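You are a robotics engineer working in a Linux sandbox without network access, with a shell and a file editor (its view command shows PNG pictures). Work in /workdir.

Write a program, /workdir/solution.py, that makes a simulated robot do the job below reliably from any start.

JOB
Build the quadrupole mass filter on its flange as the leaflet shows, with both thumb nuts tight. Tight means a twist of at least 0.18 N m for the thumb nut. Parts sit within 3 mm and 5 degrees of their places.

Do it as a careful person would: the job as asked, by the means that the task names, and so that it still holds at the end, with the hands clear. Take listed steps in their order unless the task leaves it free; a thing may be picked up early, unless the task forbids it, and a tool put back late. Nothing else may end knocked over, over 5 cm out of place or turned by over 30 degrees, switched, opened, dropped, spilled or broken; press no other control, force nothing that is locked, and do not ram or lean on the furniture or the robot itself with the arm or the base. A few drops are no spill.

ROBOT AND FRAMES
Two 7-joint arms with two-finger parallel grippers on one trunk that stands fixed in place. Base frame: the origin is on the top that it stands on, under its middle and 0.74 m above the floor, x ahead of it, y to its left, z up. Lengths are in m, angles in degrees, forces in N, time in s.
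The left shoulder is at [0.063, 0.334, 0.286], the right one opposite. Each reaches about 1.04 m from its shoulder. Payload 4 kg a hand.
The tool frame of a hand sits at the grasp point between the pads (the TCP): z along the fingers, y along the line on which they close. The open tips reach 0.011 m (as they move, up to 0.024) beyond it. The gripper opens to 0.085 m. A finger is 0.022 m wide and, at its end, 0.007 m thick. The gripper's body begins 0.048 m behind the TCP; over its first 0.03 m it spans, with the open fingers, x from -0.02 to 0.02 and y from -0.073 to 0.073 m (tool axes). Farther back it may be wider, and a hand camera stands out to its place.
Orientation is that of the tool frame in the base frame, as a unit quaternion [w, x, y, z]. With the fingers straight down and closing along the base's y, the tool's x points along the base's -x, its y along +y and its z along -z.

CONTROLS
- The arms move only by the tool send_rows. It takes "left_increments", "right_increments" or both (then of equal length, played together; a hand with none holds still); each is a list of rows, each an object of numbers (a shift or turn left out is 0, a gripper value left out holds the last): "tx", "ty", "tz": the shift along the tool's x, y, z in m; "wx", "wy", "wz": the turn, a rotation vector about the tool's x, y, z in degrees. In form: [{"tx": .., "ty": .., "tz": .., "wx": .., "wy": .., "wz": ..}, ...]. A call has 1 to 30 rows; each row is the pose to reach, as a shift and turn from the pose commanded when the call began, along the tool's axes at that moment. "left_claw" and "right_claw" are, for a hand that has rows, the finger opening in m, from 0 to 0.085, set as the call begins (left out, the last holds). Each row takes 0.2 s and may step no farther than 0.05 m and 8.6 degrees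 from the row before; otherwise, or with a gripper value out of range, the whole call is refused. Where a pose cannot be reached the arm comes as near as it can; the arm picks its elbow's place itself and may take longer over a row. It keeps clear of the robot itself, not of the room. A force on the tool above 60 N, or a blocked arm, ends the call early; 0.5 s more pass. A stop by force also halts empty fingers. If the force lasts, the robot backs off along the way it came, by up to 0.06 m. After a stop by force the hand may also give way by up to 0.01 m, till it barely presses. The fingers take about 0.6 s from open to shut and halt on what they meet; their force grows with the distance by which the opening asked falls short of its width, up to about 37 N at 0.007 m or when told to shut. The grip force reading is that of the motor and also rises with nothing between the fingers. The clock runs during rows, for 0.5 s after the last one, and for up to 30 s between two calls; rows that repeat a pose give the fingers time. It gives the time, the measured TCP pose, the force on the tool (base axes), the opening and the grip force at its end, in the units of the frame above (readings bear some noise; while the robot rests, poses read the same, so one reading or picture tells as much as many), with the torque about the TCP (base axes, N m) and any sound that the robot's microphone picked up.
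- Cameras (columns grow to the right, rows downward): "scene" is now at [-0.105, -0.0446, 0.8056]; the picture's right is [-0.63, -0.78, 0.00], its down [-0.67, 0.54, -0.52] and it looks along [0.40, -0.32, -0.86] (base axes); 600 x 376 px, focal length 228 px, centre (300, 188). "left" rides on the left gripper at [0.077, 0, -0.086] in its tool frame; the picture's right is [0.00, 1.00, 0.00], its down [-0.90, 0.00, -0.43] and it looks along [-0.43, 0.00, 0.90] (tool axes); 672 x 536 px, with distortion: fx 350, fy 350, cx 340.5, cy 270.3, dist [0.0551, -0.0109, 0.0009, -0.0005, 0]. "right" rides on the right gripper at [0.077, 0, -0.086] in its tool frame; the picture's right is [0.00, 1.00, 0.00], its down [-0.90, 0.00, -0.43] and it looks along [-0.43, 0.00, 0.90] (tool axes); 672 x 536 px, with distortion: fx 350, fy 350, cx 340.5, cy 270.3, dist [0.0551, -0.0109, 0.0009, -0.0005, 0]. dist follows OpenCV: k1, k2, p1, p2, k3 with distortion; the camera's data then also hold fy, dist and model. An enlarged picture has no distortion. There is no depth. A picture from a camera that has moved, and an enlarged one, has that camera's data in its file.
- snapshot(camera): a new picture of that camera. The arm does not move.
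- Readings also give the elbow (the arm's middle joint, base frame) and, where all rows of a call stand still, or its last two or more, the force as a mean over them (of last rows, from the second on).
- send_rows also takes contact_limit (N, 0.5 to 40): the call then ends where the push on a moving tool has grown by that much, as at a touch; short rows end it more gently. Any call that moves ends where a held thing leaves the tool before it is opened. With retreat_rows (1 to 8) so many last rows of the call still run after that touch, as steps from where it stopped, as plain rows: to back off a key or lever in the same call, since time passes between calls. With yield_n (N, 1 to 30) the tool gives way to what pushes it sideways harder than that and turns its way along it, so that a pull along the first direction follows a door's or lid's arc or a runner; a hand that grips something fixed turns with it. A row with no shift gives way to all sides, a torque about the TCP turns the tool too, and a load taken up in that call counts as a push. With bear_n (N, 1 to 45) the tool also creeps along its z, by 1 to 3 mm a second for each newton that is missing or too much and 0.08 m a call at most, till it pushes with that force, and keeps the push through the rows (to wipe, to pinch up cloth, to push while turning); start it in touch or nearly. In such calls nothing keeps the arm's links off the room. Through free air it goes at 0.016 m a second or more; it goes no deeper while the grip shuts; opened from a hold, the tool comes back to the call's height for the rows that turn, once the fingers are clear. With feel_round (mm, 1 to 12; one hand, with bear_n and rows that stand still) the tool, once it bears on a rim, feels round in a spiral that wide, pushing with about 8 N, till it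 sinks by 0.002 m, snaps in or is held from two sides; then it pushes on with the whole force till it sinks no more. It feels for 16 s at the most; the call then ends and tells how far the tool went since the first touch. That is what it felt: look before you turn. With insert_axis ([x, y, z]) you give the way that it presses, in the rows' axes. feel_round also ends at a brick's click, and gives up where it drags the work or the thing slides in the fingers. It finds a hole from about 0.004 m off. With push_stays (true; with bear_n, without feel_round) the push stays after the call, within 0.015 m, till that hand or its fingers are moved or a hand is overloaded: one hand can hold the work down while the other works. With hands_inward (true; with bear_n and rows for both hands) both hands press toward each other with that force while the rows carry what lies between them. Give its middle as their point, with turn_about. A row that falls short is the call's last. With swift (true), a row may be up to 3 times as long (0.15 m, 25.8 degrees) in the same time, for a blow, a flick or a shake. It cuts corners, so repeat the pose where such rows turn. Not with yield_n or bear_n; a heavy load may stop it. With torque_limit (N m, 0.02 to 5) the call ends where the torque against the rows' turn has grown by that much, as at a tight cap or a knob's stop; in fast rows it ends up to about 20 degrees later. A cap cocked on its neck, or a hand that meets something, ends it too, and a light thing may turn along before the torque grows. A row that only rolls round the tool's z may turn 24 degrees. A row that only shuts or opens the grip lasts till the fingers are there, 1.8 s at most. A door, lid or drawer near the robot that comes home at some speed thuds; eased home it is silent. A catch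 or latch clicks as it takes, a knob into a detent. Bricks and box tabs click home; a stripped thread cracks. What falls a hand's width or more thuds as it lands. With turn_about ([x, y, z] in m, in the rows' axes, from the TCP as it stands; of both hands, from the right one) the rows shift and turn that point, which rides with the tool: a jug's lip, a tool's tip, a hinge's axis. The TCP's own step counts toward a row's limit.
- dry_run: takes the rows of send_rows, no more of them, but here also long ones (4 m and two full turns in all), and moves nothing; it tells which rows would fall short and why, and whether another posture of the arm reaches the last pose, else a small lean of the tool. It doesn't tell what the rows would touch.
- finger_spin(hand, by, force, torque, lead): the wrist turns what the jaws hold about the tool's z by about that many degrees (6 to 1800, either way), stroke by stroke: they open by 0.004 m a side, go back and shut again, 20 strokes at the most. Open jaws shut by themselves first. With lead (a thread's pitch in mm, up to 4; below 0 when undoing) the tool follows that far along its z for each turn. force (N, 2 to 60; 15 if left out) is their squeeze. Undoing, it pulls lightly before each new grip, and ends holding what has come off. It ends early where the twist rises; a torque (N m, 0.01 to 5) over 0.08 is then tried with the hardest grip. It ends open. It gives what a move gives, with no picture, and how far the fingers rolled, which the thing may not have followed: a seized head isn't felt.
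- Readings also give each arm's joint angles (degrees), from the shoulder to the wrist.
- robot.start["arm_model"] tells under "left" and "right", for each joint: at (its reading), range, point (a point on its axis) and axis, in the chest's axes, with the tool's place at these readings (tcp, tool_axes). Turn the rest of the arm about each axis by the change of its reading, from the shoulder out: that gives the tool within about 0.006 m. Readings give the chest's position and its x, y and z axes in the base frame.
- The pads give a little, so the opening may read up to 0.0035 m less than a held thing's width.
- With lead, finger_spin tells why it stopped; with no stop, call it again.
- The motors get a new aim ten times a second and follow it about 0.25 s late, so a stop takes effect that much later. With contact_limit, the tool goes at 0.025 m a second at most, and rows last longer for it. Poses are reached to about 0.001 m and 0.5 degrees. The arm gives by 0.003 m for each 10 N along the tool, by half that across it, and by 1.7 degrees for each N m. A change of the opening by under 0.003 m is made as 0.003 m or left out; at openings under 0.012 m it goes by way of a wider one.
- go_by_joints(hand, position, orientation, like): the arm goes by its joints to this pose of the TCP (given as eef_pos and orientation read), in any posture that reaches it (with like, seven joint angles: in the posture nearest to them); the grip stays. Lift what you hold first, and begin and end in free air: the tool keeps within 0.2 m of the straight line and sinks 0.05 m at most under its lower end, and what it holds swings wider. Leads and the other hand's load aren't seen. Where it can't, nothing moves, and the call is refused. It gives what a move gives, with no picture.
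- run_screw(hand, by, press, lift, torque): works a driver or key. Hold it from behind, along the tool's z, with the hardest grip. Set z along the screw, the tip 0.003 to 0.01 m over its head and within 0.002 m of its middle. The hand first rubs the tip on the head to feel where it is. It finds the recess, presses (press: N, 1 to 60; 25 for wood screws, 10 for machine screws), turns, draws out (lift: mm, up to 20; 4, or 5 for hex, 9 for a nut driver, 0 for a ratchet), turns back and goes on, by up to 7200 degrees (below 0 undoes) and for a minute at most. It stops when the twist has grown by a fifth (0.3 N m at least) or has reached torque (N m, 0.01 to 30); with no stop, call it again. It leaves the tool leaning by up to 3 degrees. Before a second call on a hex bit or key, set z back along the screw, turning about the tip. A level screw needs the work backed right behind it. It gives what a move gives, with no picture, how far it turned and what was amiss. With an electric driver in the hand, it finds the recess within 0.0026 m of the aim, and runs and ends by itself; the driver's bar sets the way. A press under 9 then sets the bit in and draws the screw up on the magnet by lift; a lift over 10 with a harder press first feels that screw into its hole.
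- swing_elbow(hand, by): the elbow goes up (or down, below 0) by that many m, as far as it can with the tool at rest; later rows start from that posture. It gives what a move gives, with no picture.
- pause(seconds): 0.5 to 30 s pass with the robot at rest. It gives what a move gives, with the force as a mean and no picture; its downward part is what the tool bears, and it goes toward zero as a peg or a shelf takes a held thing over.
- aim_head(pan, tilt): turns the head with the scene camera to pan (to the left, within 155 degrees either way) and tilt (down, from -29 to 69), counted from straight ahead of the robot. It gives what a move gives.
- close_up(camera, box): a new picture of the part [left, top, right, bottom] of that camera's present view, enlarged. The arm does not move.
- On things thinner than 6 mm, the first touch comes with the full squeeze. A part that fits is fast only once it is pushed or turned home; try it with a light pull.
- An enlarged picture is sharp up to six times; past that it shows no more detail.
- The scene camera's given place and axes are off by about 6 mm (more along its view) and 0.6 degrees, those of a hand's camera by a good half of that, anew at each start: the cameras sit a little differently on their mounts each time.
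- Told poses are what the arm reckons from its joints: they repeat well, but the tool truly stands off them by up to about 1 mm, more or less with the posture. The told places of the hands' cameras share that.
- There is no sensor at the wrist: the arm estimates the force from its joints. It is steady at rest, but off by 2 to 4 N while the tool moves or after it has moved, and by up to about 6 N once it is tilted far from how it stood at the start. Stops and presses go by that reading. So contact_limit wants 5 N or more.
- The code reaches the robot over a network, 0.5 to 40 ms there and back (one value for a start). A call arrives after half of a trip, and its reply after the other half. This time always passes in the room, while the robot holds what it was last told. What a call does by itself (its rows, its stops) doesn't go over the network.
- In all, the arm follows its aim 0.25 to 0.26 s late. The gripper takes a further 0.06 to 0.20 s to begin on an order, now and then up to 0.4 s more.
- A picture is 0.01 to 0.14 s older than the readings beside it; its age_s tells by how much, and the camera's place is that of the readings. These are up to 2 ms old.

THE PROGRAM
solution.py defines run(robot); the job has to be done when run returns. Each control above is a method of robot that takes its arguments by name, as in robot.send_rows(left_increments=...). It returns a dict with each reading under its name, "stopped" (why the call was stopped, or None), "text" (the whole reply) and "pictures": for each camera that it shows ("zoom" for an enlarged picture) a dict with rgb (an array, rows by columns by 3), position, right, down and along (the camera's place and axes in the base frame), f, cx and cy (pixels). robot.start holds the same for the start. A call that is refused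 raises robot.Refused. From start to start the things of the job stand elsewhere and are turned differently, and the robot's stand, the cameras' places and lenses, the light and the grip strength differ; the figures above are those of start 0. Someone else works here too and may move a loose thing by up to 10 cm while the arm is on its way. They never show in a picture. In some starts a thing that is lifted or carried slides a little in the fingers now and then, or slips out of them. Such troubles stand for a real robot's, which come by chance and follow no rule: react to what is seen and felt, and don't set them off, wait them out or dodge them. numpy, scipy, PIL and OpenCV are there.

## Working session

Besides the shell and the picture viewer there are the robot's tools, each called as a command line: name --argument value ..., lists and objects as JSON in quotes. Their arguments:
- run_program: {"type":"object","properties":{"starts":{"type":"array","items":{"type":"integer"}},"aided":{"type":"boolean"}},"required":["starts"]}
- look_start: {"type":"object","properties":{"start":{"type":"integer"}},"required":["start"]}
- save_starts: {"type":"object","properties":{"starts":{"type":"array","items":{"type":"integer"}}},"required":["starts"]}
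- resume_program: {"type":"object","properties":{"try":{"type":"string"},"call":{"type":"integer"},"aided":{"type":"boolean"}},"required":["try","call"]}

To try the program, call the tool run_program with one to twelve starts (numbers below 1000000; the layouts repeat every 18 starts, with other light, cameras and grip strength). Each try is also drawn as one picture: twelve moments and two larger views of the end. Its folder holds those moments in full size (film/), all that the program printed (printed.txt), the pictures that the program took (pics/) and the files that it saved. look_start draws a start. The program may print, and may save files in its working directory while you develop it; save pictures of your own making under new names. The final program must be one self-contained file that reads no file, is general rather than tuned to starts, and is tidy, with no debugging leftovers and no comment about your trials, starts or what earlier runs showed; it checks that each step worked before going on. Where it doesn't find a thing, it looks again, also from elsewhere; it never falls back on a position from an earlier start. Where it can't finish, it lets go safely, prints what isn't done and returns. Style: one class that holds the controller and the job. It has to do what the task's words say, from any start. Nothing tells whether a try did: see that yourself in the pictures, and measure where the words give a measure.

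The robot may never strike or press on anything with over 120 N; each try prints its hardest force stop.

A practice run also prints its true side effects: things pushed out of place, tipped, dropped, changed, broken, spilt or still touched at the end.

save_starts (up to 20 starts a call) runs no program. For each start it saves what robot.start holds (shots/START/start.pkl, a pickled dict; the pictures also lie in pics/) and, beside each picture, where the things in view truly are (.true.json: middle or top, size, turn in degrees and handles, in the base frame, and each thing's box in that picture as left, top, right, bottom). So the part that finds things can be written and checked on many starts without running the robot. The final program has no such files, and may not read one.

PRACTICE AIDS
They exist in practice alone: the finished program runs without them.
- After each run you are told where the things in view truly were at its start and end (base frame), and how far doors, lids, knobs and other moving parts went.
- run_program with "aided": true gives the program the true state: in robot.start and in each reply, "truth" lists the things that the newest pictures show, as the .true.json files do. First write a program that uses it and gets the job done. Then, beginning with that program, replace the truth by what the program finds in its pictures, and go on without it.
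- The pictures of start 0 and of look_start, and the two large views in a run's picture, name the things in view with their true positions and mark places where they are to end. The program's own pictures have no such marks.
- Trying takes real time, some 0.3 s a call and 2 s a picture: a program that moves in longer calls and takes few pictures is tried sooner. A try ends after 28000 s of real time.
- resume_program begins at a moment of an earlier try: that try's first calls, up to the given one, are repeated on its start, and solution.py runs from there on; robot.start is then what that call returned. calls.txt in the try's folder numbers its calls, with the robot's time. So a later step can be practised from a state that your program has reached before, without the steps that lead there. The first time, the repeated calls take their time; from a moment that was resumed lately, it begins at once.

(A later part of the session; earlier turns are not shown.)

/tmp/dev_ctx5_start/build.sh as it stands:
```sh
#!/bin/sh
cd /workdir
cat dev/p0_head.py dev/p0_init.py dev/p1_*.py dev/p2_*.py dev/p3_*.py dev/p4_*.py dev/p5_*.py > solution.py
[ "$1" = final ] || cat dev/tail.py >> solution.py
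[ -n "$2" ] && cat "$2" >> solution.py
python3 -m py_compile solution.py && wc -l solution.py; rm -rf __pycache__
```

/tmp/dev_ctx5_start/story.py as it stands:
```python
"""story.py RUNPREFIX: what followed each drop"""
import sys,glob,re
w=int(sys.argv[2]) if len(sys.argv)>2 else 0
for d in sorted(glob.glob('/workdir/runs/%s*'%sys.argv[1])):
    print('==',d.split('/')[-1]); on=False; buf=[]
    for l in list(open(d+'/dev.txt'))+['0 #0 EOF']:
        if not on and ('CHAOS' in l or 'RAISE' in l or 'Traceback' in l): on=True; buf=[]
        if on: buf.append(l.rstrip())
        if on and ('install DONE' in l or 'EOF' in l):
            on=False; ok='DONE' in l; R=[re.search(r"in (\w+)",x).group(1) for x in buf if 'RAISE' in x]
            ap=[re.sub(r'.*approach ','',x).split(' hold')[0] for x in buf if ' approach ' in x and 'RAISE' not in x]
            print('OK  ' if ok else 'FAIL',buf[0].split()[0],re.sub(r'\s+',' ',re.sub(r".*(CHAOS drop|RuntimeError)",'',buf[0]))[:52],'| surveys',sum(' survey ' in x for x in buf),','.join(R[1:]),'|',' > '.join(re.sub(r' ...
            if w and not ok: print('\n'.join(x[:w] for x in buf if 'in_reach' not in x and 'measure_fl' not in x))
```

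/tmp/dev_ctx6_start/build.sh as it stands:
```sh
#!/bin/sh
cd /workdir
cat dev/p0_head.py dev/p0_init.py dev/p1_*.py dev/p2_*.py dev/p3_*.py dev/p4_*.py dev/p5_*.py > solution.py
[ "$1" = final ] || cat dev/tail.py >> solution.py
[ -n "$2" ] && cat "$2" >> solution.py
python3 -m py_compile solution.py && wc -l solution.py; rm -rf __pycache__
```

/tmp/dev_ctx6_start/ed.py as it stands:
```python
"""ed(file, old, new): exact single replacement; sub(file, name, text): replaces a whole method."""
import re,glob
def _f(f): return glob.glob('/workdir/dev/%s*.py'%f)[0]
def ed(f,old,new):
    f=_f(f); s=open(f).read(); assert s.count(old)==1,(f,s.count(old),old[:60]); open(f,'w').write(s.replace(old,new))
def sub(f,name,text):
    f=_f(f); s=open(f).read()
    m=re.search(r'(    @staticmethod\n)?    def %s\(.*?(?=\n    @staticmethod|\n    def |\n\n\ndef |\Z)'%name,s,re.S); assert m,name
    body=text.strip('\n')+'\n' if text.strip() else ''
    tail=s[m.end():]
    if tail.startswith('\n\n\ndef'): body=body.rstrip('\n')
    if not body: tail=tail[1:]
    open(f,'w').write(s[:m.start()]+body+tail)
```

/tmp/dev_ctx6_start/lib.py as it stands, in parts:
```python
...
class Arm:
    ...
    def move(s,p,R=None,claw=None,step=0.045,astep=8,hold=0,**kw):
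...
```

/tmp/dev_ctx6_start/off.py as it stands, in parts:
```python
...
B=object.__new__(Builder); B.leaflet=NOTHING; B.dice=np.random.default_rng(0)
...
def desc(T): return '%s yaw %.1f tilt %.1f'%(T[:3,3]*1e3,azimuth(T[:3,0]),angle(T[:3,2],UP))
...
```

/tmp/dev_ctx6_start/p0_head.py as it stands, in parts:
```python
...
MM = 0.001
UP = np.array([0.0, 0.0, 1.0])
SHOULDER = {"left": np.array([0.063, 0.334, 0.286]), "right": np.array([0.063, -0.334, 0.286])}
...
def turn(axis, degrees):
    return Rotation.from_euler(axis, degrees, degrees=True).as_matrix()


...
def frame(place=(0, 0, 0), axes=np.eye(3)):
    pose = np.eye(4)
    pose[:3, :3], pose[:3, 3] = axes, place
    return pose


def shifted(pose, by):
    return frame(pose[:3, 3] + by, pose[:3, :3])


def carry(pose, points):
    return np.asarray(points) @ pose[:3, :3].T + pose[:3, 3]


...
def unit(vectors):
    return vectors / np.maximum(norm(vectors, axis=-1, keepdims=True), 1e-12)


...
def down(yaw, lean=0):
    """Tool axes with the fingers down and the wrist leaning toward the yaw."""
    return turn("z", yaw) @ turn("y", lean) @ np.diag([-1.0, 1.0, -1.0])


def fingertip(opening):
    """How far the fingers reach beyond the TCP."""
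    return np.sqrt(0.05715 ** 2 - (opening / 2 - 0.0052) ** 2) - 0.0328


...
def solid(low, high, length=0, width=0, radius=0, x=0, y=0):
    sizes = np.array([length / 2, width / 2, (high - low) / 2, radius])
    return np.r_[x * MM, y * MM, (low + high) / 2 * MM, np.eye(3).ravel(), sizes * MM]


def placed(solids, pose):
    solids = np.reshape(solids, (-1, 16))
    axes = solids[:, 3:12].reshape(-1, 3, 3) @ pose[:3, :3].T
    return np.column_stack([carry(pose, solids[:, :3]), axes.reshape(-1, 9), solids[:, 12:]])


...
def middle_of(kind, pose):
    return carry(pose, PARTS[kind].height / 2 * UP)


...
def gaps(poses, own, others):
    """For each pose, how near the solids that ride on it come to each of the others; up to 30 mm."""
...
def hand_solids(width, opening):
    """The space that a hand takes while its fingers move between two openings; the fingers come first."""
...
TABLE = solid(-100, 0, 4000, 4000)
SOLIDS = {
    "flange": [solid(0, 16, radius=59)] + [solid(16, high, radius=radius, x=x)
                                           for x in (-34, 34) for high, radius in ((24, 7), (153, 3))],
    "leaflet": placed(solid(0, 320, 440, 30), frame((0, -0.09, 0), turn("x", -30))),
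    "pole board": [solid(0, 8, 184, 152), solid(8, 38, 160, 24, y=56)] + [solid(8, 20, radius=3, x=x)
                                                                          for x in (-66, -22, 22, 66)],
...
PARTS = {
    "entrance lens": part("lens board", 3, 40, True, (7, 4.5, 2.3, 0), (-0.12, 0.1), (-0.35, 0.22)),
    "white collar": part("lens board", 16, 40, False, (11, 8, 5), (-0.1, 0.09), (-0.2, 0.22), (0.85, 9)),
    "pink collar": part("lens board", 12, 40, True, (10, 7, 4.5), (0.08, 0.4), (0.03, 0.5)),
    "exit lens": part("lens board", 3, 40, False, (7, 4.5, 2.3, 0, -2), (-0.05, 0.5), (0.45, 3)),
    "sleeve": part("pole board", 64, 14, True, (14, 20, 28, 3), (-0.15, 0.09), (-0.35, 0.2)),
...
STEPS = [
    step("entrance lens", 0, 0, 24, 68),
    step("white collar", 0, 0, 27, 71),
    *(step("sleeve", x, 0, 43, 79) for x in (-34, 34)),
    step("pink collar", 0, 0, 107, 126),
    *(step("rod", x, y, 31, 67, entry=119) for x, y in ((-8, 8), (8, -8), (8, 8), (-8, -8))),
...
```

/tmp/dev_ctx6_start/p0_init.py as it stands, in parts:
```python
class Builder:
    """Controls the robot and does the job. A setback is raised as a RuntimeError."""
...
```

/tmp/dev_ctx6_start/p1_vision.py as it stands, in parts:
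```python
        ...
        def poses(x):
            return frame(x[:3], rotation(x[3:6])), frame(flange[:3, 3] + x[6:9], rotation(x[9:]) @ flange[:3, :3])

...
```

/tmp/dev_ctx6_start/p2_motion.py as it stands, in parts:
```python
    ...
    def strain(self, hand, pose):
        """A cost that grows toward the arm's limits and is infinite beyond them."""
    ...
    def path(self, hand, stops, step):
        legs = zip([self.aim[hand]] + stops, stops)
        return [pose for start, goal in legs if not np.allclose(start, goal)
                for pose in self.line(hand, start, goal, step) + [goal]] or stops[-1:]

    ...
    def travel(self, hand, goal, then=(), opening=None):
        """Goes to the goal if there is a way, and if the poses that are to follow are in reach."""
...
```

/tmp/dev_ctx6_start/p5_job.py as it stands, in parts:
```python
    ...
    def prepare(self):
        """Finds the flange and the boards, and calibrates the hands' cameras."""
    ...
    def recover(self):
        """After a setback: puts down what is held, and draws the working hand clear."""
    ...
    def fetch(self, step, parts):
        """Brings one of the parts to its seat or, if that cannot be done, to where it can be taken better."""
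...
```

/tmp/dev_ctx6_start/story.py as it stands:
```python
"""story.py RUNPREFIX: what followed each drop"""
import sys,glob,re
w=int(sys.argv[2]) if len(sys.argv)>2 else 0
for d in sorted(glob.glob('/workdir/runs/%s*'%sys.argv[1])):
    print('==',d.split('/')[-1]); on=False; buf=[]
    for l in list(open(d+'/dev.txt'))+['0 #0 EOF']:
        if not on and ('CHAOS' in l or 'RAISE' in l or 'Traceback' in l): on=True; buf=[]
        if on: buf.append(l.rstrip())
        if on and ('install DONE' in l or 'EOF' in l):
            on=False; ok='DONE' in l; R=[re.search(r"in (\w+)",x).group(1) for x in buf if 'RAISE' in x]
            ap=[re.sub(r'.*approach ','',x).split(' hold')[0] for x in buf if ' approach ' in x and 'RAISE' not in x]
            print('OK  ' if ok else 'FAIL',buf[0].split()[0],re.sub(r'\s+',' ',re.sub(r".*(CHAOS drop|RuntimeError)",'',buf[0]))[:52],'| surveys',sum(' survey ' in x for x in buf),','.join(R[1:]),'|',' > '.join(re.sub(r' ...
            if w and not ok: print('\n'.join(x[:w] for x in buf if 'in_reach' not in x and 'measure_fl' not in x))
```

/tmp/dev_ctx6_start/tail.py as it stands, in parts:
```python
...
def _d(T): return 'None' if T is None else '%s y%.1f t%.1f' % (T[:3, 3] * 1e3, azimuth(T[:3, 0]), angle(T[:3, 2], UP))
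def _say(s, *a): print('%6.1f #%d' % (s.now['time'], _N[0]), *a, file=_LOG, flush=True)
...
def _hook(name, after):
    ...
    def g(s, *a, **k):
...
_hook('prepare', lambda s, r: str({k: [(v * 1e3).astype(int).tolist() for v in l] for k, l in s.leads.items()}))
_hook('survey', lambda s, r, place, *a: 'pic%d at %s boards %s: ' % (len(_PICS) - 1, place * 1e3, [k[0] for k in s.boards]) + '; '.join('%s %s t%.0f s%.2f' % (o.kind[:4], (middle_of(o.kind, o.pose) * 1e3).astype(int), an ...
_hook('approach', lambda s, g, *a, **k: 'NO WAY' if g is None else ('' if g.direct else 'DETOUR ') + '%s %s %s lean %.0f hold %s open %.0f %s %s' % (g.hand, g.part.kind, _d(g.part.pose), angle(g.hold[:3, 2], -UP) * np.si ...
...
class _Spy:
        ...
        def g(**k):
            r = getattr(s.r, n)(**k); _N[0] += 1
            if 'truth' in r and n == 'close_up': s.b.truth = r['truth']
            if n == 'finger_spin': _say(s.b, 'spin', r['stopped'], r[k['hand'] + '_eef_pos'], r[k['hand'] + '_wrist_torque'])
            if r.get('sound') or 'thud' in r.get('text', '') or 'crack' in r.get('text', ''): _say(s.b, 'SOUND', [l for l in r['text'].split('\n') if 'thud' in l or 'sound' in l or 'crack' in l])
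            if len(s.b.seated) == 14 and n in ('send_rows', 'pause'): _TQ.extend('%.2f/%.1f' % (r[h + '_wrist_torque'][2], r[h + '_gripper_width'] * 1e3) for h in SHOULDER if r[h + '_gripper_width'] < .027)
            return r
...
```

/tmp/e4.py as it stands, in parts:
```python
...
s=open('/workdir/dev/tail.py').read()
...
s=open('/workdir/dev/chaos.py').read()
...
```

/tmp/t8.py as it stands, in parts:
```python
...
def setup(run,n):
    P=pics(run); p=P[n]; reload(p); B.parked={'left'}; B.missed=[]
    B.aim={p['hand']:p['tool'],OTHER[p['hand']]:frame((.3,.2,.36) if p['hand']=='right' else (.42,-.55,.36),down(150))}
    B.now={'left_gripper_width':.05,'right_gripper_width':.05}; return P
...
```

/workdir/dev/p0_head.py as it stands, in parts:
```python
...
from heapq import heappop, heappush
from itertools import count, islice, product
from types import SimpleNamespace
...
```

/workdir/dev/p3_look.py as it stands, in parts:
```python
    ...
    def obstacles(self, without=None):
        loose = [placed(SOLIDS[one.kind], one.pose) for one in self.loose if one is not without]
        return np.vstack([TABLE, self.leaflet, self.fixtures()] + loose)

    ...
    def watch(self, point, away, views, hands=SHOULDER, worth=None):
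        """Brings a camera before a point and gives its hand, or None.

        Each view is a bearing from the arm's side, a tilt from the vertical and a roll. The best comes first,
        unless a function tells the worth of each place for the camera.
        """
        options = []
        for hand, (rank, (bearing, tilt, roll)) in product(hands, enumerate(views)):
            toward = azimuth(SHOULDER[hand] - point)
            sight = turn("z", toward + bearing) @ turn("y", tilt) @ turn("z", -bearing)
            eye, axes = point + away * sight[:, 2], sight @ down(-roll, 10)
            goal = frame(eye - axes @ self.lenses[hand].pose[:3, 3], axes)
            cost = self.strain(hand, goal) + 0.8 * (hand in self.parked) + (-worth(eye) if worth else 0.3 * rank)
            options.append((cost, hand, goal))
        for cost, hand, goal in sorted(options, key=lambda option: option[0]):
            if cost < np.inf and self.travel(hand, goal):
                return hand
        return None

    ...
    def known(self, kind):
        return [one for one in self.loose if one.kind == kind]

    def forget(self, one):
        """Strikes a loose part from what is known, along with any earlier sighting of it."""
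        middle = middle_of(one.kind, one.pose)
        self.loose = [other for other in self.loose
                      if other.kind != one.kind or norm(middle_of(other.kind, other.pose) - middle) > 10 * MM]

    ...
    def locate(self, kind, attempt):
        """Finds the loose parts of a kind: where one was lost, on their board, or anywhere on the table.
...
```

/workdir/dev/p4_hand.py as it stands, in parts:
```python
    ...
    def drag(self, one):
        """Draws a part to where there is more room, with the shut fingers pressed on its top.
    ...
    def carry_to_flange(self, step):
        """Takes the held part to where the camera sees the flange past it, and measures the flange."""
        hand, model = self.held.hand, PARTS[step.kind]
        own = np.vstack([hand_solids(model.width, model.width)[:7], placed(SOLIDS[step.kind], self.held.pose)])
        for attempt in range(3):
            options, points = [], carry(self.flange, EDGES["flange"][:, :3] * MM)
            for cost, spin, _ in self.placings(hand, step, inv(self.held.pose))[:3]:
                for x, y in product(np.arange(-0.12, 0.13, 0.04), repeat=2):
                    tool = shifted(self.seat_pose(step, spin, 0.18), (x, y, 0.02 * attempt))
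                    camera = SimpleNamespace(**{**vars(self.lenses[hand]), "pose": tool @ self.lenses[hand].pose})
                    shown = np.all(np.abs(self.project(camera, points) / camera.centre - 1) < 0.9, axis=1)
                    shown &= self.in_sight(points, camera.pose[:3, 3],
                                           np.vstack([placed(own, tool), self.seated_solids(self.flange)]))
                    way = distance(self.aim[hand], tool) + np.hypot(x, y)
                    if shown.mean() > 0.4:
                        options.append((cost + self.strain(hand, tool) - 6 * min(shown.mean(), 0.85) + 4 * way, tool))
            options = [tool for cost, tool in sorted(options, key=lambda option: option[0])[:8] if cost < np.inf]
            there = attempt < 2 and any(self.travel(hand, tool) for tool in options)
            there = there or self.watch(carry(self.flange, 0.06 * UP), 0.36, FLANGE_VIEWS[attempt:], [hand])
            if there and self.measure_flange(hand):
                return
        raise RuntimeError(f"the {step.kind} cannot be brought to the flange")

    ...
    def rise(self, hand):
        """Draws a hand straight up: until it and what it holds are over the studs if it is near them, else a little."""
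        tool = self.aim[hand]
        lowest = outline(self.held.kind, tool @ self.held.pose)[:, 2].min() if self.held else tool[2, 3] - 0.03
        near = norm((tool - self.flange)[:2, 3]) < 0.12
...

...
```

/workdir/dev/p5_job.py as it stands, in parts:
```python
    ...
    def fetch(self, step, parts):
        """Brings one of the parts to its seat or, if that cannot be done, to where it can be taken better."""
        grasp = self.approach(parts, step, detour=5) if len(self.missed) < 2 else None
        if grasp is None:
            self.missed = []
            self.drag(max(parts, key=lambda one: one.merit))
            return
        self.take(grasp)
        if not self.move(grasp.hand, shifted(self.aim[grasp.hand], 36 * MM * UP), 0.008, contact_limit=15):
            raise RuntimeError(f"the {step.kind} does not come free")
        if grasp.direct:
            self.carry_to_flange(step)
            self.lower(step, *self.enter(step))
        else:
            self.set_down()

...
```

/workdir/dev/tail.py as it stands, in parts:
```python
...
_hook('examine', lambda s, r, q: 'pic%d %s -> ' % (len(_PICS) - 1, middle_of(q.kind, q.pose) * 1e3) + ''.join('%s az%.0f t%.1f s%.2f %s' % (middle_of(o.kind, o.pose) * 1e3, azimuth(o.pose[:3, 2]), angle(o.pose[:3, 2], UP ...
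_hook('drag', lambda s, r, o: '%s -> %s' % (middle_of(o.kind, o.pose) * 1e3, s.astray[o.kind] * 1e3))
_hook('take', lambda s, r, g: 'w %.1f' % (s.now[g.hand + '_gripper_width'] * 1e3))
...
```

```bash
cd /workdir; cat > /tmp/e1.py <<'EOF'
import sys; sys.path.insert(0,'/workdir/dev')
from ed import *
sub('p4','drag','''
    def sweep(self, one, axes, way):
        """The tool's poses as its shut fingers come down behind a part and push it along a way; None without room."""
        own, fingers, others, ahead = np.array(SOLIDS[one.kind]), hand_solids(0, 0), self.obstacles(one), unit(way)
        pose = shifted(one.pose, UP * max(0, -gaps([one.pose], own, TABLE[None]).min()))
        body, backs = placed(own, pose), np.arange(0.09, -0.01, -0.003)
        for depth in np.array([45, 28, 12, 7, 4, 2, 0.7, -2, -6]) * MM:
            tip = middle_of(one.kind, pose) + (11 * MM * norm(axes[:2, 2]) - depth) * UP
            tool = frame(tip - fingertip(0) * axes[:, 2], axes)
            if gaps([tool], fingers, TABLE[None]).min() < 0.5 * MM:
                continue
            met = gaps([shifted(tool, -back * ahead) for back in backs], fingers, body).min(1) < -1.2 * MM
            behind = shifted(tool, -(backs[met.argmax()] + 9 * MM) * ahead)
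            descent = [shifted(behind, height * UP) for height in (0.04, 0.025, 0.01, 0)]
            stops = descent + [shifted(behind, share * (way + 8 * MM * ahead)) for share in np.linspace(0.1, 1, 10)]
            if met.any() and gaps(descent, fingers, body).min() > MM and gaps(stops, fingers, others).min() > 0.5 * MM:
                return stops
        return None

    def push(self, one):
        """Pushes a part to where there is more room; one that is hemmed in just so far that it rests in another way."""
        middle, others, options = middle_of(one.kind, one.pose), self.obstacles(one)[1:], []
        for bearing, length in product(range(0, 360, 10), (0.025, 0.05, 0.09)):
            way = length * turn("z", bearing)[:, 0]
            slid = [shifted(one.pose, share * way + 2 * MM * UP) for share in np.linspace(0.1, 1, 7)]
            jam = max(0, -gaps(slid, np.array(SOLIDS[one.kind]), others).min())
            if jam < 4 * MM or length < 0.05:
                room = gaps([frame(middle + way)], solid(-10, 150, radius=120)[None], others).min()
                aside = max(abs((middle + way - self.flange[:3, 3])[1] + 0.02) - 0.07, 0)
                cost = 60 * aside - 40 * room + 400 * jam + 4 * (length < 0.05) + 2 * self.dice.random()
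                for hand, quarter, lean in product(SHOULDER, range(0, 360, 90), (0, 15, 35)):
                    axes = down(bearing + quarter, lean)
                    options.append((cost + self.strain(hand, frame(middle, axes)) + lean / 25, hand, axes, way))
        for cost, hand, axes, way in sorted(options, key=lambda option: option[0])[:600]:
            stops = cost < np.inf and self.sweep(one, axes, way)
            if stops and self.travel(hand, stops[0], stops[1:], opening=0):
                self.move(hand, stops[3], 0.004, contact_limit=8)
                self.move(hand, shifted(self.aim[hand], (stops[-1] - stops[3])[:3, 3]), 0.005, contact_limit=12)
                self.move(hand, shifted(self.aim[hand], -5 * MM * unit(way)))
                self.rise(hand)
                self.forget(one)
                self.astray[one.kind] = middle + way
                return
        raise RuntimeError(f"there is no way to take the {one.kind}")
''')
ed('p5','self.drag(','self.push(')
ed('p0_head','from itertools import count, islice, product','from itertools import count, product')
ed('p3','''        for cost, hand, goal in sorted(options, key=lambda option: option[0]):
            if cost < np.inf and self.travel(hand, goal):
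''','''        for cost, hand, goal in sorted(options, key=lambda option: option[0]):
            clear = gaps([goal], hand_solids(0, 0.06), self.obstacles()).min() > 5 * MM
            if cost < np.inf and clear and self.travel(hand, goal):
''')
ed('p4','np.hypot(x, y)\n','np.hypot(x, 2 * y)\n')
ed('tail',"_hook('drag'","_hook('push'")
EOF
python3 /tmp/e1.py; grep -n islice dev/p*.py; sed -i 's/drag/push/g' /tmp/t8.py /tmp/t10.py dev/story.py
cat > /tmp/t10.py <<'EOF'
exec(open('/workdir/dev/off.py').read())
exec(open('/tmp/t8.py').read().split("for run,n in")[0].split('\n',1)[1])
def trav(hand,goal,then=(),opening=None):
    print('  travel',hand,desc(then[2]),'->',then[-1][:3,3]*1e3, 'tip z %.1f'%(carry(then[2],fingertip(0)*UP)[2]*1e3)); raise Stop
B.travel=trav
for run,n in (('028_start30',24),('034_start111',14),('034_start110',122),('034_start101',37),('034_start101',45),('026_start1',-2),('026_start5',-1),('026_start8',-1)):
    P=setup(run,n); st=STEPS[len(B.seated)]
    one=B.known(st.kind)[0]
    if n>0: one.pose=max(P[n]['fits'],key=lambda f:f[1])[2]
    print(run,st.kind,desc(one.pose))
    for k in range(2):
        t=time.time()
        try: B.push(one)
        except Stop: pass
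        except RuntimeError as e: print(e)
        print('   %.1fs'%(time.time()-t))
EOF
python3 /tmp/t10.py
```

```text
028_start30 entrance lens [ 120.83 -197.68   27.35] yaw 4.9 tilt 47.3
  travel left [  50.13 -222.25   40.48] yaw -70.0 tilt 180.0 -> [ 104.64 -202.41   40.48] tip z 16.4
   0.2s
  travel left [  65.46 -242.88   40.48] yaw -50.0 tilt 180.0 -> [ 109.89 -205.59   40.48] tip z 16.4
   0.2s
034_start111 entrance lens [ 204.91 -127.77   10.78] yaw 173.1 tilt 34.3
  travel left [ 145.92 -116.51   42.78] yaw -100.0 tilt 180.0 -> [ 203.04 -126.58   42.78] tip z 18.7
   0.3s
  travel left [ 145.92 -116.51   42.78] yaw -100.0 tilt 180.0 -> [ 203.04 -126.58   42.78] tip z 18.7
   0.3s
034_start110 exit lens [ 190.75 -171.7    14.06] yaw 83.3 tilt 14.6
  travel left [ 190.38 -105.69   32.63] yaw -90.0 tilt 180.0 -> [ 190.38 -203.69   32.63] tip z 8.5
   0.2s
  travel left [ 190.38 -105.69   32.63] yaw -90.0 tilt 180.0 -> [ 190.38 -163.69   32.63] tip z 8.5
   0.2s
034_start101 white collar [ 495.35 -140.86   32.5 ] yaw 2.5 tilt 179.9
  travel right [ 558.34 -140.85   41.62] yaw -0.0 tilt 180.0 -> [ 460.34 -140.85   41.62] tip z 17.5
   0.6s
  travel left [ 435.34 -134.61   56.64] yaw -90.0 tilt 165.0 -> [ 533.34 -134.61   56.64] tip z 33.4
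   0.6s
034_start101 white collar [ 588.36 -123.28   23.64] yaw 0.4 tilt 153.7
  travel right [ 654.38 -126.82   28.58] yaw -0.0 tilt 180.0 -> [ 596.38 -126.82   28.58] tip z 4.5
   0.3s
  travel right [ 654.38 -126.82   28.58] yaw -0.0 tilt 180.0 -> [ 556.38 -126.82   28.58] tip z 4.5
   0.3s
026_start1 exit lens [ 492.79 -142.29   16.19] yaw 171.9 tilt 0.0
  travel left [ 432.79 -128.46   43.05] yaw -90.0 tilt 145.0 -> [ 490.79 -128.46   43.05] tip z 23.3
   9.2s
  travel left [ 431.3  -139.09   43.05] yaw -80.0 tilt 145.0 -> [ 527.82 -122.07   43.05] tip z 23.3
   11.5s
026_start5 exit lens [ 392.85 -148.05   15.77] yaw -0.3 tilt 0.1
  travel left [ 332.85 -134.22   42.63] yaw -90.0 tilt 145.0 -> [ 390.85 -134.22   42.63] tip z 22.9
   7.1s
  travel left [ 332.85 -134.22   42.63] yaw -90.0 tilt 145.0 -> [ 390.85 -134.22   42.63] tip z 22.9
   17.9s
026_start8 exit lens [293.51 -97.49   2.85] yaw 8.6 tilt 2.6
  travel right [308.92 -55.14  26.46] yaw 70.0 tilt 180.0 -> [ 275.4  -147.23   26.46] tip z 2.3
   0.4s
  travel right [330.17 -53.76  26.46] yaw 50.0 tilt 180.0 -> [292.89 -98.19  26.46] tip z 2.3
   0.4s
```

```bash
cd /workdir; cat > dev/juggle.py <<'EOF'


# ---- JUGGLE: only drops and recoveries of plates ----
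_R = np.random.default_rng(); _C = {'n': None, 'dropped': False}
_take, _play, _enter = Builder.take, Builder.play, Builder.enter
def _take2(s, g):
    _take(s, g); _C['n'] = int(_R.integers(7, 20)) if g.direct else None
def _drop(s, hand, poses):
    _say(s, 'CHAOS drop', s.held.kind, _d(s.tool(hand) @ s.held.pose)); _C['n'] = None; _C['dropped'] = True
    _play(s, hand, poses, PARTS[s.held.kind].width + .006)
    return _play(s, hand, [s.aim[hand]] * 2, 0)
def _play2(s, hand, poses, opening=None, **k):
    if not s.held or _C['n'] is None or hand != s.held.hand: return _play(s, hand, poses, opening, **k)
    if _C['n'] >= len(poses): _C['n'] -= len(poses); return _play(s, hand, poses, opening, **k)
    n, _C['n'] = _C['n'], None
    if n: _play(s, hand, poses[:n], opening, **k)
    return _drop(s, hand, poses[n:n + 1])
def _enter2(s, st): _drop(s, s.held.hand, [s.aim[s.held.hand]])
Builder.take, Builder.play, Builder.enter = _take2, _play2, _enter2
def _build(s):
    s.prepare(); s.locate('rod', 0); good = bad = 0
    for k in _R.permutation([0, 0, 11, 11, 1, 4])[:6]:
        step = STEPS[k]
        for rep in range(2):
            _C['dropped'] = False
            for attempt in range(8):
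                try: s.fetch(step, s.locate(step.kind, attempt))
                except s.setbacks: s.recover()
                if _C['dropped']: break
            _say(s, 'JUGGLE', step.kind, 'OK' if _C['dropped'] else 'FAIL', 'attempts', attempt + 1)
            good += _C['dropped']; bad += not _C['dropped']
            if not _C['dropped']: break
        if bad > 1: break
    print('juggle', good, bad)
Builder.build = _build
EOF
sed -i "s/if o.kind == STEPS\[len(s.seated)\].kind) + ' TRUE '/if o.kind in (STEPS[len(s.seated)].kind, *s.astray)) + ' TRUE '/" dev/tail.py; dev/build.sh dev dev/juggle.py
```

```text
1705 solution.py
```

run_program --starts '[112,113,114,115,116,117]' --aided true

```text
start 112: the program ran to its end; ended at 585 s after 382 calls; force stops 0; side effects: wq exit was dropped, not set down; wq entrance was dropped, not set down; wq lower was dropped, not set down; wq upper was dropped, not set down; picture: runs/035_start112/film.png
truly, at the start (base frame, m): entrance lens middle [0.047, -0.225, 0.018], turned 2.0 degrees; white pole collar middle [0.167, -0.222, 0.024], turned 2.0 degrees; pink pole collar middle [0.165, -0.146, 0.022], turned 2.0 degrees; exit lens middle [0.045, -0.149, 0.02], turned 2.0 degrees; pole rod middle [0.597, -0.125, 0.058], turned -8.0 degrees; pole rod middle [0.64, -0.131, 0.058], turned -8.0 degrees; pole rod middle [0.684, -0.137, 0.058], turned -8.0 degrees; pole rod middle [0.727, -0.143, 0.058], turned -8.0 degrees; long sleeve middle [0.589, -0.18, 0.04], turned -8.0 degrees; short spacer middle [0.648, -0.162, 0.016], turned 80.0 degrees; long sleeve middle [0.72, -0.199, 0.04], turned -8.0 degrees; short spacer middle [0.647, -0.217, 0.016], turned 101.0 degrees; thumb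 nut middle [0.591, -0.22, 0.016], turned 32.0 degrees; thumb nut middle [0.688, -0.247, 0.016], turned -8.0 degrees; quadrupole leaflet middle [0.678, 0.034, 0.133], turned 1.0 degrees; pole board middle [0.654, -0.189, 0.019], turned -8.0 degrees
truly, at the end (base frame, m): entrance lens middle [0.27, -0.28, 0.002], turned 36.0 degrees; white pole collar middle [0.268, -0.141, 0.008], turned 13.0 degrees; pink pole collar middle [0.273, -0.15, 0.022], turned -13.0 degrees; exit lens middle [0.114, -0.145, 0.02], turned 47.0 degrees; pole rod middle [0.597, -0.125, 0.058], turned -8.0 degrees; pole rod middle [0.64, -0.131, 0.058], turned -8.0 degrees; pole rod middle [0.684, -0.137, 0.058], turned -8.0 degrees; pole rod middle [0.727, -0.143, 0.058], turned -8.0 degrees; long sleeve middle [0.589, -0.18, 0.04], turned -8.0 degrees; short spacer middle [0.648, -0.162, 0.016], turned 80.0 degrees; long sleeve middle [0.72, -0.199, 0.04], turned -8.0 degrees; short spacer middle [0.647, -0.217, 0.016], turned 101.0 degrees; thumb nut middle [0.591, -0.22, 0.016], turned 32.0 degrees; thumb nut middle [0.688, -0.247, 0.016], turned -8.0 degrees; lens board middle [0.106, -0.186, 0.008], turned 2.0 degrees; blue lab t-shirt middle [0.267, 0.042, 0.044], its own corners (two of the hem, then the upper outer ends) [[0.276, -0.052, 0.004], [0.248, 0.052, 0.002], [0.396, -0.039, 0.012], [0.208, -0.027, 0.001]], the middle of its top edge [0.3, 0.152, 0.004], 12% lying open
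juggle 12 0

start 113: the program ran to its end; ended at 583 s after 368 calls; force stops 0; side effects: wq exit was dropped, not set down; wq lower was dropped, not set down; wq upper was dropped, not set down; wq entrance was dropped, not set down; picture: runs/035_start113/film.png
truly, at the start (base frame, m): entrance lens middle [0.034, -0.205, 0.018], turned -8.0 degrees; white pole collar middle [0.161, -0.252, 0.022], turned 60.0 degrees; pink pole collar middle [0.175, -0.143, 0.022], turned -7.0 degrees; exit lens middle [0.044, -0.13, 0.02], turned -8.0 degrees; pole rod middle [0.577, -0.141, 0.058], turned 7.0 degrees; pole rod middle [0.621, -0.136, 0.058], turned 7.0 degrees; pole rod middle [0.665, -0.13, 0.058], turned 7.0 degrees; pole rod middle [0.708, -0.125, 0.058], turned 7.0 degrees; long sleeve middle [0.584, -0.197, 0.04], turned 7.0 degrees; short spacer middle [0.628, -0.191, 0.016], turned 7.0 degrees; long sleeve middle [0.715, -0.181, 0.04], turned 7.0 degrees; short spacer middle [0.6, -0.167, 0.016], turned -142.0 degrees; thumb nut middle [0.606, -0.25, 0.016], turned -178.0 degrees; thumb nut middle [0.672, -0.227, 0.016], turned 108.0 degrees; quadrupole leaflet middle [0.703, 0.08, 0.133], turned -7.0 degrees; pole board middle [0.65, -0.189, 0.019], turned 7.0 degrees
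truly, at the end (base frame, m): entrance lens middle [0.319, -0.126, 0.014], turned 20.0 degrees; white pole collar middle [0.255, -0.157, 0.008], turned 110.0 degrees; pink pole collar middle [0.366, -0.097, 0.006], turned -2.0 degrees; exit lens middle [0.347, -0.098, 0.019], turned 19.0 degrees; pole rod middle [0.577, -0.141, 0.058], turned 7.0 degrees; pole rod middle [0.621, -0.136, 0.058], turned 7.0 degrees; pole rod middle [0.665, -0.13, 0.058], turned 7.0 degrees; pole rod middle [0.708, -0.125, 0.058], turned 7.0 degrees; long sleeve middle [0.584, -0.197, 0.04], turned 7.0 degrees; short spacer middle [0.628, -0.191, 0.016], turned 7.0 degrees; long sleeve middle [0.715, -0.181, 0.04], turned 7.0 degrees; short spacer middle [0.6, -0.167, 0.016], turned -142.0 degrees; thumb nut middle [0.606, -0.25, 0.016], turned -178.0 degrees; thumb nut middle [0.672, -0.227, 0.016], turned 108.0 degrees; quadrupole flange middle [0.38, -0.19, 0.077], turned 0.0 degrees; blue lab t-shirt middle [0.267, 0.042, 0.044], its own corners (two of the hem, then the upper outer ends) [[0.276, -0.052, 0.004], [0.248, 0.052, 0.002], [0.396, -0.038, 0.012], [0.208, -0.027, 0.001]], the middle of its top edge [0.3, 0.153, 0.004], 12% lying open
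juggle 12 0

start 114: the program ran to its end; ended at 501 s after 345 calls; force stops 0; side effects: wq exit was dropped, not set down; wq upper was dropped, not set down; wq lower was dropped, not set down; wq entrance was dropped, not set down; picture: runs/035_start114/film.png
truly, at the start (base frame, m): entrance lens middle [0.157, -0.245, 0.018], turned 4.0 degrees; white pole collar middle [0.277, -0.237, 0.024], turned 4.0 degrees; pink pole collar middle [0.249, -0.147, 0.022], turned -107.0 degrees; exit lens middle [0.152, -0.169, 0.02], turned 4.0 degrees; pole rod middle [0.677, -0.197, 0.058], turned 35.0 degrees; pole rod middle [0.713, -0.172, 0.058], turned 35.0 degrees; pole rod middle [0.749, -0.147, 0.058], turned 35.0 degrees; pole rod middle [0.785, -0.121, 0.058], turned 35.0 degrees; long sleeve middle [0.709, -0.243, 0.04], turned 35.0 degrees; short spacer middle [0.717, -0.203, 0.016], turned 32.0 degrees; long sleeve middle [0.817, -0.167, 0.04], turned 35.0 degrees; short spacer middle [0.754, -0.178, 0.016], turned -81.0 degrees; thumb nut middle [0.76, -0.253, 0.016], turned -143.0 degrees; thumb nut middle [0.793, -0.211, 0.016], turned 119.0 degrees; blue lab t-shirt middle [0.367, 0.042, 0.044], its own corners (two of the hem, then the upper outer ends) [[0.376, -0.052, 0.004], [0.348, 0.052, 0.002], [0.496, -0.038, 0.012], [0.308, -0.027, 0.001]], the middle of its top edge [0.4, 0.153, 0.004], 12% lying open; quadrupole leaflet middle [0.763, 0.096, 0.133], turned 9.0 degrees
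truly, at the end (base frame, m): entrance lens middle [0.441, -0.229, 0.018], turned -3.0 degrees; white pole collar middle [0.384, -0.118, 0.016], turned 96.0 degrees; pink pole collar middle [0.428, -0.078, 0.006], turned -7.0 degrees; exit lens middle [0.432, -0.122, 0.012], turned 25.0 degrees; pole rod middle [0.677, -0.197, 0.058], turned 35.0 degrees; pole rod middle [0.713, -0.172, 0.058], turned 35.0 degrees; pole rod middle [0.749, -0.147, 0.058], turned 35.0 degrees; pole rod middle [0.785, -0.121, 0.058], turned 35.0 degrees; long sleeve middle [0.709, -0.243, 0.04], turned 35.0 degrees; short spacer middle [0.717, -0.203, 0.016], turned 32.0 degrees; long sleeve middle [0.817, -0.167, 0.04], turned 35.0 degrees; short spacer middle [0.754, -0.178, 0.016], turned -81.0 degrees; thumb nut middle [0.76, -0.253, 0.016], turned -143.0 degrees; thumb nut middle [0.793, -0.211, 0.016], turned 119.0 degrees; blue lab t-shirt middle [0.367, 0.042, 0.044], its own corners (two of the hem, then the upper outer ends) [[0.376, -0.054, 0.003], [0.348, 0.052, 0.002], [0.496, -0.038, 0.012], [0.308, -0.027, 0.001]], the middle of its top edge [0.4, 0.153, 0.004], 12% lying open; quadrupole flange middle [0.48, -0.19, 0.077], turned 0.0 degrees
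juggle 12 0

start 115: the program ran to its end; ended at 2217 s after 1009 calls; force stops 0; side effects: wq entrance was dropped, not set down; wq exit was dropped, not set down; wq upper was dropped, not set down; picture: runs/035_start115/film.png
truly, at the start (base frame, m): entrance lens middle [0.053, -0.231, 0.018], turned 9.0 degrees; white pole collar middle [0.185, -0.221, 0.022], turned 91.0 degrees; pink pole collar middle [0.16, -0.137, 0.022], turned 9.0 degrees; exit lens middle [0.041, -0.156, 0.02], turned 9.0 degrees; pole rod middle [0.585, -0.155, 0.058], turned 10.0 degrees; pole rod middle [0.628, -0.147, 0.058], turned 10.0 degrees; pole rod middle [0.672, -0.14, 0.058], turned 10.0 degrees; pole rod middle [0.715, -0.132, 0.058], turned 10.0 degrees; long sleeve middle [0.595, -0.21, 0.04], turned 10.0 degrees; short spacer middle [0.638, -0.202, 0.016], turned 10.0 degrees; long sleeve middle [0.725, -0.187, 0.04], turned 10.0 degrees; short spacer middle [0.691, -0.209, 0.016], turned 9.0 degrees; thumb nut middle [0.608, -0.254, 0.016], turned -45.0 degrees; thumb nut middle [0.691, -0.248, 0.016], turned -141.0 degrees; quadrupole leaflet middle [0.632, 0.149, 0.133], turned 11.0 degrees; pole board middle [0.66, -0.199, 0.019], turned 10.0 degrees
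truly, at the end (base frame, m): entrance lens middle [0.298, -0.16, 0.002], turned 53.0 degrees; white pole collar middle [0.277, -0.181, 0.015], turned 88.0 degrees; pink pole collar middle [0.32, -0.15, 0.026], turned 0.0 degrees; exit lens middle [0.253, -0.156, 0.008], turned 67.0 degrees; pole rod middle [0.585, -0.155, 0.058], turned 10.0 degrees; pole rod middle [0.628, -0.147, 0.058], turned 10.0 degrees; pole rod middle [0.672, -0.14, 0.058], turned 10.0 degrees; pole rod middle [0.715, -0.132, 0.058], turned 10.0 degrees; long sleeve middle [0.595, -0.21, 0.04], turned 10.0 degrees; short spacer middle [0.638, -0.202, 0.016], turned 10.0 degrees; long sleeve middle [0.725, -0.187, 0.04], turned 10.0 degrees; short spacer middle [0.691, -0.209, 0.016], turned 9.0 degrees; thumb nut middle [0.608, -0.254, 0.016], turned -45.0 degrees; thumb nut middle [0.691, -0.248, 0.016], turned -141.0 degrees; pole board middle [0.66, -0.199, 0.019], turned 10.0 degrees; blue lab t-shirt middle [0.267, 0.042, 0.044], its own corners (two of the hem, then the upper outer ends) [[0.276, -0.052, 0.004], [0.248, 0.052, 0.002], [0.396, -0.038, 0.012], [0.208, -0.027, 0.001]], the middle of its top edge [0.3, 0.153, 0.004], 12% lying open
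juggle 8 2

start 116: the program ran to its end; ended at 2934 s after 1362 calls; force stops 0; side effects: wq lower was dropped, not set down; wq upper was dropped, not set down; wq entrance was dropped, not set down; wq exit was dropped, not set down; picture: runs/035_start116/film.png
truly, at the start (base frame, m): entrance lens middle [0.038, -0.224, 0.018], turned -1.0 degrees; white pole collar middle [0.158, -0.226, 0.024], turned -1.0 degrees; pink pole collar middle [0.16, -0.15, 0.022], turned -1.0 degrees; exit lens middle [0.04, -0.148, 0.02], turned -1.0 degrees; pole rod middle [0.584, -0.134, 0.058], turned 0.0 degrees; pole rod middle [0.628, -0.134, 0.058], turned 0.0 degrees; pole rod middle [0.672, -0.134, 0.058], turned 0.0 degrees; pole rod middle [0.716, -0.134, 0.058], turned 0.0 degrees; long sleeve middle [0.584, -0.19, 0.04], turned 0.0 degrees; short spacer middle [0.615, -0.187, 0.016], turned -123.0 degrees; long sleeve middle [0.716, -0.19, 0.04], turned 0.0 degrees; short spacer middle [0.647, -0.233, 0.016], turned 156.0 degrees; thumb nut middle [0.574, -0.24, 0.016], turned -148.0 degrees; thumb nut middle [0.691, -0.242, 0.016], turned 0.0 degrees; quadrupole leaflet middle [0.651, 0.071, 0.133], turned 16.0 degrees; pole board middle [0.65, -0.19, 0.019], turned 0.0 degrees
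truly, at the end (base frame, m): entrance lens middle [0.329, -0.124, 0.009], turned 16.0 degrees; white pole collar middle [0.309, -0.279, 0.012], turned -54.0 degrees; pink pole collar middle [0.316, -0.111, 0.012], turned 16.0 degrees; exit lens middle [0.31, -0.236, 0.004], turned 105.0 degrees; pole rod middle [0.584, -0.134, 0.058], turned 0.0 degrees; pole rod middle [0.628, -0.134, 0.058], turned 0.0 degrees; pole rod middle [0.672, -0.134, 0.058], turned 0.0 degrees; pole rod middle [0.716, -0.134, 0.058], turned 0.0 degrees; long sleeve middle [0.584, -0.19, 0.04], turned 0.0 degrees; short spacer middle [0.615, -0.187, 0.016], turned -123.0 degrees; long sleeve middle [0.716, -0.19, 0.04], turned 0.0 degrees; short spacer middle [0.647, -0.233, 0.016], turned 156.0 degrees; thumb nut middle [0.574, -0.24, 0.016], turned -148.0 degrees; thumb nut middle [0.691, -0.242, 0.016], turned 0.0 degrees; quadrupole leaflet middle [0.651, 0.071, 0.133], turned 16.0 degrees; pole board middle [0.65, -0.19, 0.019], turned 0.0 degrees
juggle 8 2

start 117: the program ran to its end; ended at 543 s after 331 calls; force stops 0; side effects: wq exit was dropped, not set down; wq upper was dropped, not set down; wq entrance was dropped, not set down; wq lower was dropped, not set down; picture: runs/035_start117/film.png
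truly, at the start (base frame, m): entrance lens middle [0.056, -0.219, 0.018], turned 5.0 degrees; white pole collar middle [0.162, -0.217, 0.024], turned 55.0 degrees; pink pole collar middle [0.169, -0.133, 0.022], turned 5.0 degrees; exit lens middle [0.05, -0.143, 0.02], turned 5.0 degrees; pole rod middle [0.584, -0.129, 0.058], turned 2.0 degrees; pole rod middle [0.628, -0.127, 0.058], turned 2.0 degrees; pole rod middle [0.672, -0.126, 0.058], turned 2.0 degrees; pole rod middle [0.716, -0.124, 0.058], turned 2.0 degrees; long sleeve middle [0.586, -0.185, 0.04], turned 2.0 degrees; short spacer middle [0.698, -0.234, 0.016], turned -125.0 degrees; long sleeve middle [0.718, -0.18, 0.04], turned 2.0 degrees; short spacer middle [0.7, -0.152, 0.016], turned 118.0 degrees; thumb nut middle [0.614, -0.236, 0.016], turned 2.0 degrees; thumb nut middle [0.658, -0.24, 0.016], turned 28.0 degrees; blue lab t-shirt middle [0.267, 0.042, 0.044], its own corners (two of the hem, then the upper outer ends) [[0.276, -0.052, 0.004], [0.248, 0.052, 0.002], [0.396, -0.038, 0.012], [0.208, -0.027, 0.001]], the middle of its top edge [0.3, 0.153, 0.004], 12% lying open; quadrupole flange middle [0.38, -0.19, 0.077], turned 0.0 degrees
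truly, at the end (base frame, m): entrance lens middle [0.277, -0.177, 0.002], turned 48.0 degrees; white pole collar middle [0.343, -0.289, 0.02], turned 2.0 degrees; pink pole collar middle [0.328, -0.14, 0.019], turned -44.0 degrees; exit lens middle [0.267, -0.248, 0.004], turned 26.0 degrees; pole rod middle [0.584, -0.129, 0.058], turned 2.0 degrees; pole rod middle [0.628, -0.127, 0.058], turned 2.0 degrees; pole rod middle [0.672, -0.126, 0.058], turned 2.0 degrees; pole rod middle [0.716, -0.124, 0.058], turned 2.0 degrees; long sleeve middle [0.586, -0.185, 0.04], turned 2.0 degrees; long sleeve middle [0.718, -0.18, 0.04], turned 2.0 degrees; thumb nut middle [0.614, -0.236, 0.016], turned 2.0 degrees; thumb nut middle [0.658, -0.24, 0.016], turned 28.0 degrees; quadrupole flange middle [0.38, -0.19, 0.077], turned 0.0 degrees; blue lab t-shirt middle [0.267, 0.042, 0.044], its own corners (two of the hem, then the upper outer ends) [[0.276, -0.052, 0.004], [0.248, 0.052, 0.002], [0.396, -0.038, 0.012], [0.208, -0.027, 0.001]], the middle of its top edge [0.3, 0.153, 0.004], 12% lying open; lens board middle [0.113, -0.176, 0.008], turned 5.0 degrees; pole board middle [0.652, -0.182, 0.019], turned 2.0 degrees
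juggle 12 0
```

```bash
cd /workdir; grep -c ' push ' runs/035*/dev.txt; grep -h JUGGLE runs/035*/dev.txt | awk '{print $NF}' | sort | uniq -c; for s in 115 116; do echo == $s; grep 'JUGGLE.*FAIL' runs/035_start$s/dev.txt; t=$(grep 'JUGGLE.*FAIL' runs/035_start$s/dev.txt | head -1 | awk '{print $1}'); grep -v 'measure_fl\|in_reach' runs/035_start$s/dev.txt | awk -v t=$t '$1+0<=t' | tac | awk '{print} /CHAOS/{exit}' | tac | grep -v 'survey.*:  TRUE' | cut -c1-200 | head -14; done
```

```text
runs/035_start112/dev.txt:3
runs/035_start113/dev.txt:1
runs/035_start114/dev.txt:0
runs/035_start115/dev.txt:7
runs/035_start116/dev.txt:1
runs/035_start117/dev.txt:3
     56 1
      4 2
      2 3
      2 4
      4 8
== 115
 958.9 #446 JUGGLE exit lens FAIL attempts 8
2216.9 #1009 JUGGLE entrance lens FAIL attempts 8
 338.8 #226 CHAOS drop pink collar [ 279.1 -143.1  180.4] y176.7 t7.8
 338.8 #227 SOUND ['heard: thud']
 341.4 #228 let_go at 182.1 F [0.0, -0.6, -0.5]
 342.5 #229 RAISE in play RuntimeError('the pink collar slipped out of the fingers')
 343.6 #230 JUGGLE pink collar OK attempts 1
 346.6 #233 survey pic37 at [ 231.1 -151.5  182.3] boards ['p', 'l']: pink [ 301 -146   25] t5 s0.91; whit [ 260 -174   15] t12 s0.69; exit [ 234 -148    6] t6 s0.63 TRUE [ 298 -159    2] t180 (12.7s)
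 361.4 #236 examine pic38 [ 234.4 -148.7    6.4] -> [ 234.2 -148.6    5.4] az-0 t10.4 s0.64 ERR [-0.4 -0.6 -0.6] tt9 (1.3s)
 361.4 #236 approach NO WAY (1.5s)
 376.5 #242 push [ 234.2 -148.6    5.4] -> [ 242.8 -172.1    5.4] (3.6s)
 379.3 #245 survey pic39 at [ 242.8 -172.1    5.4] boards ['p', 'l']: pink [ 304 -157   25] t5 s0.89; whit [ 270 -193   16] t12 s0.69; exit [ 238 -175    6] t6 s0.65 TRUE [ 298 -160    2] t180 (12.3s)
 394.6 #248 examine pic40 [ 238.7 -175.7    6.4] -> [ 238.7 -175.6    6. ] az15 t7.5 s0.62 ERR [-0.  -0.6 -1. ] tt8 (1.1s)
 394.6 #248 approach NO WAY (1.6s)
 411.7 #254 push [ 238.7 -175.6    6. ] -> [ 247.3 -152.1    6. ] (4.9s)
 415.5 #257 survey pic41 at [ 247.3 -152.1    6. ] boards ['p', 'l']: pink [ 318 -147   24] t4 s0.92; whit [ 272 -177   15] t11 s0.74; exit [ 249 -151    1] t0 s0.61 TRUE [ 298 -160    2] t180 (9.9s)
== 116
1586.0 #785 JUGGLE entrance lens FAIL attempts 8
2934.4 #1361 JUGGLE exit lens FAIL attempts 8
 292.2 #215 CHAOS drop white collar [ 320.9 -236.6  180.3] y165.0 t8.7
 295.2 #217 let_go at 182.4 F [0.1, 1.5, -1.5]
 296.4 #218 RAISE in play RuntimeError('the white collar slipped out of the fingers')
 297.5 #219 JUGGLE white collar OK attempts 1
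 300.2 #222 survey pic33 at [ 339.6 -150.   181.3] boards ['p', 'l']: pink [ 315 -110   11] t19 s0.93; whit [ 305 -271   11] t6 s0.98 TRUE [ 329 -124    9] t24 (11.9s)
 313.9 #225 survey pic34 at [  98.5 -186.5   -0.5] boards ['p', 'l']: pink [ 315 -110   11] t19 s0.93; whit [ 305 -271   11] t6 s0.98 TRUE [ 329 -124    9] t24 (3.8s)
 319.7 #228 survey pic35 at [ 380. -150.    0.] boards ['p', 'l']: whit [ 305 -271   11] t6 s0.97; pink [ 315 -110   11] t19 s0.90 TRUE [ 329 -124    9] t24 (10.3s)
 331.6 #231 survey pic36 at [ 220. -150.    0.] boards ['p', 'l']: pink [ 315 -110   11] t19 s0.97; exit [ 306 -227    1] t0 s0.61 TRUE [ 329 -124    9] t24 (14.4s)
 347.7 #234 survey pic37 at [380.  20.   0.] boards ['p', 'l']: exit [ 306 -227    1] t0 s0.61; pink [ 314 -111   11] t18 s0.87 TRUE [ 329 -124    9] t24 (10.2s)
 360.3 #237 survey pic38 at [ 380. -320.    0.] boards ['p', 'l']: pink [ 314 -111   11] t18 s0.87; whit [ 306 -271   11] t6 s0.96 TRUE [ 329 -124    9] t24 (10.1s)
 372.3 #240 survey pic39 at [ 540. -150.    0.] boards ['p', 'l']: pink [ 314 -111   11] t18 s0.87; whit [ 306 -271   11] t6 s0.96 TRUE [ 329 -124    9] t24 (4.9s)
 379.6 #243 survey pic40 at [220.  20.   0.] boards ['p', 'l']: pink [ 314 -111   11] t18 s0.87; whit [ 306 -271   11] t6 s0.96 TRUE [ 329 -124    9] t24 (4.0s)
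 386.0 #246 survey pic41 at [ 220. -320.    0.] boards ['p', 'l']: pink [ 314 -111   11] t18 s0.87; whit [ 306 -271   12] t6 s0.94 TRUE [ 329 -124    9] t24 (10.9s)
 404.1 #251 survey pic42 at [540.  20.   0.] boards ['p', 'l']: pink [ 314 -111   11] t18 s0.87; whit [ 306 -271   12] t6 s0.94 TRUE [ 329 -124    9] t24 (2.1s)
```

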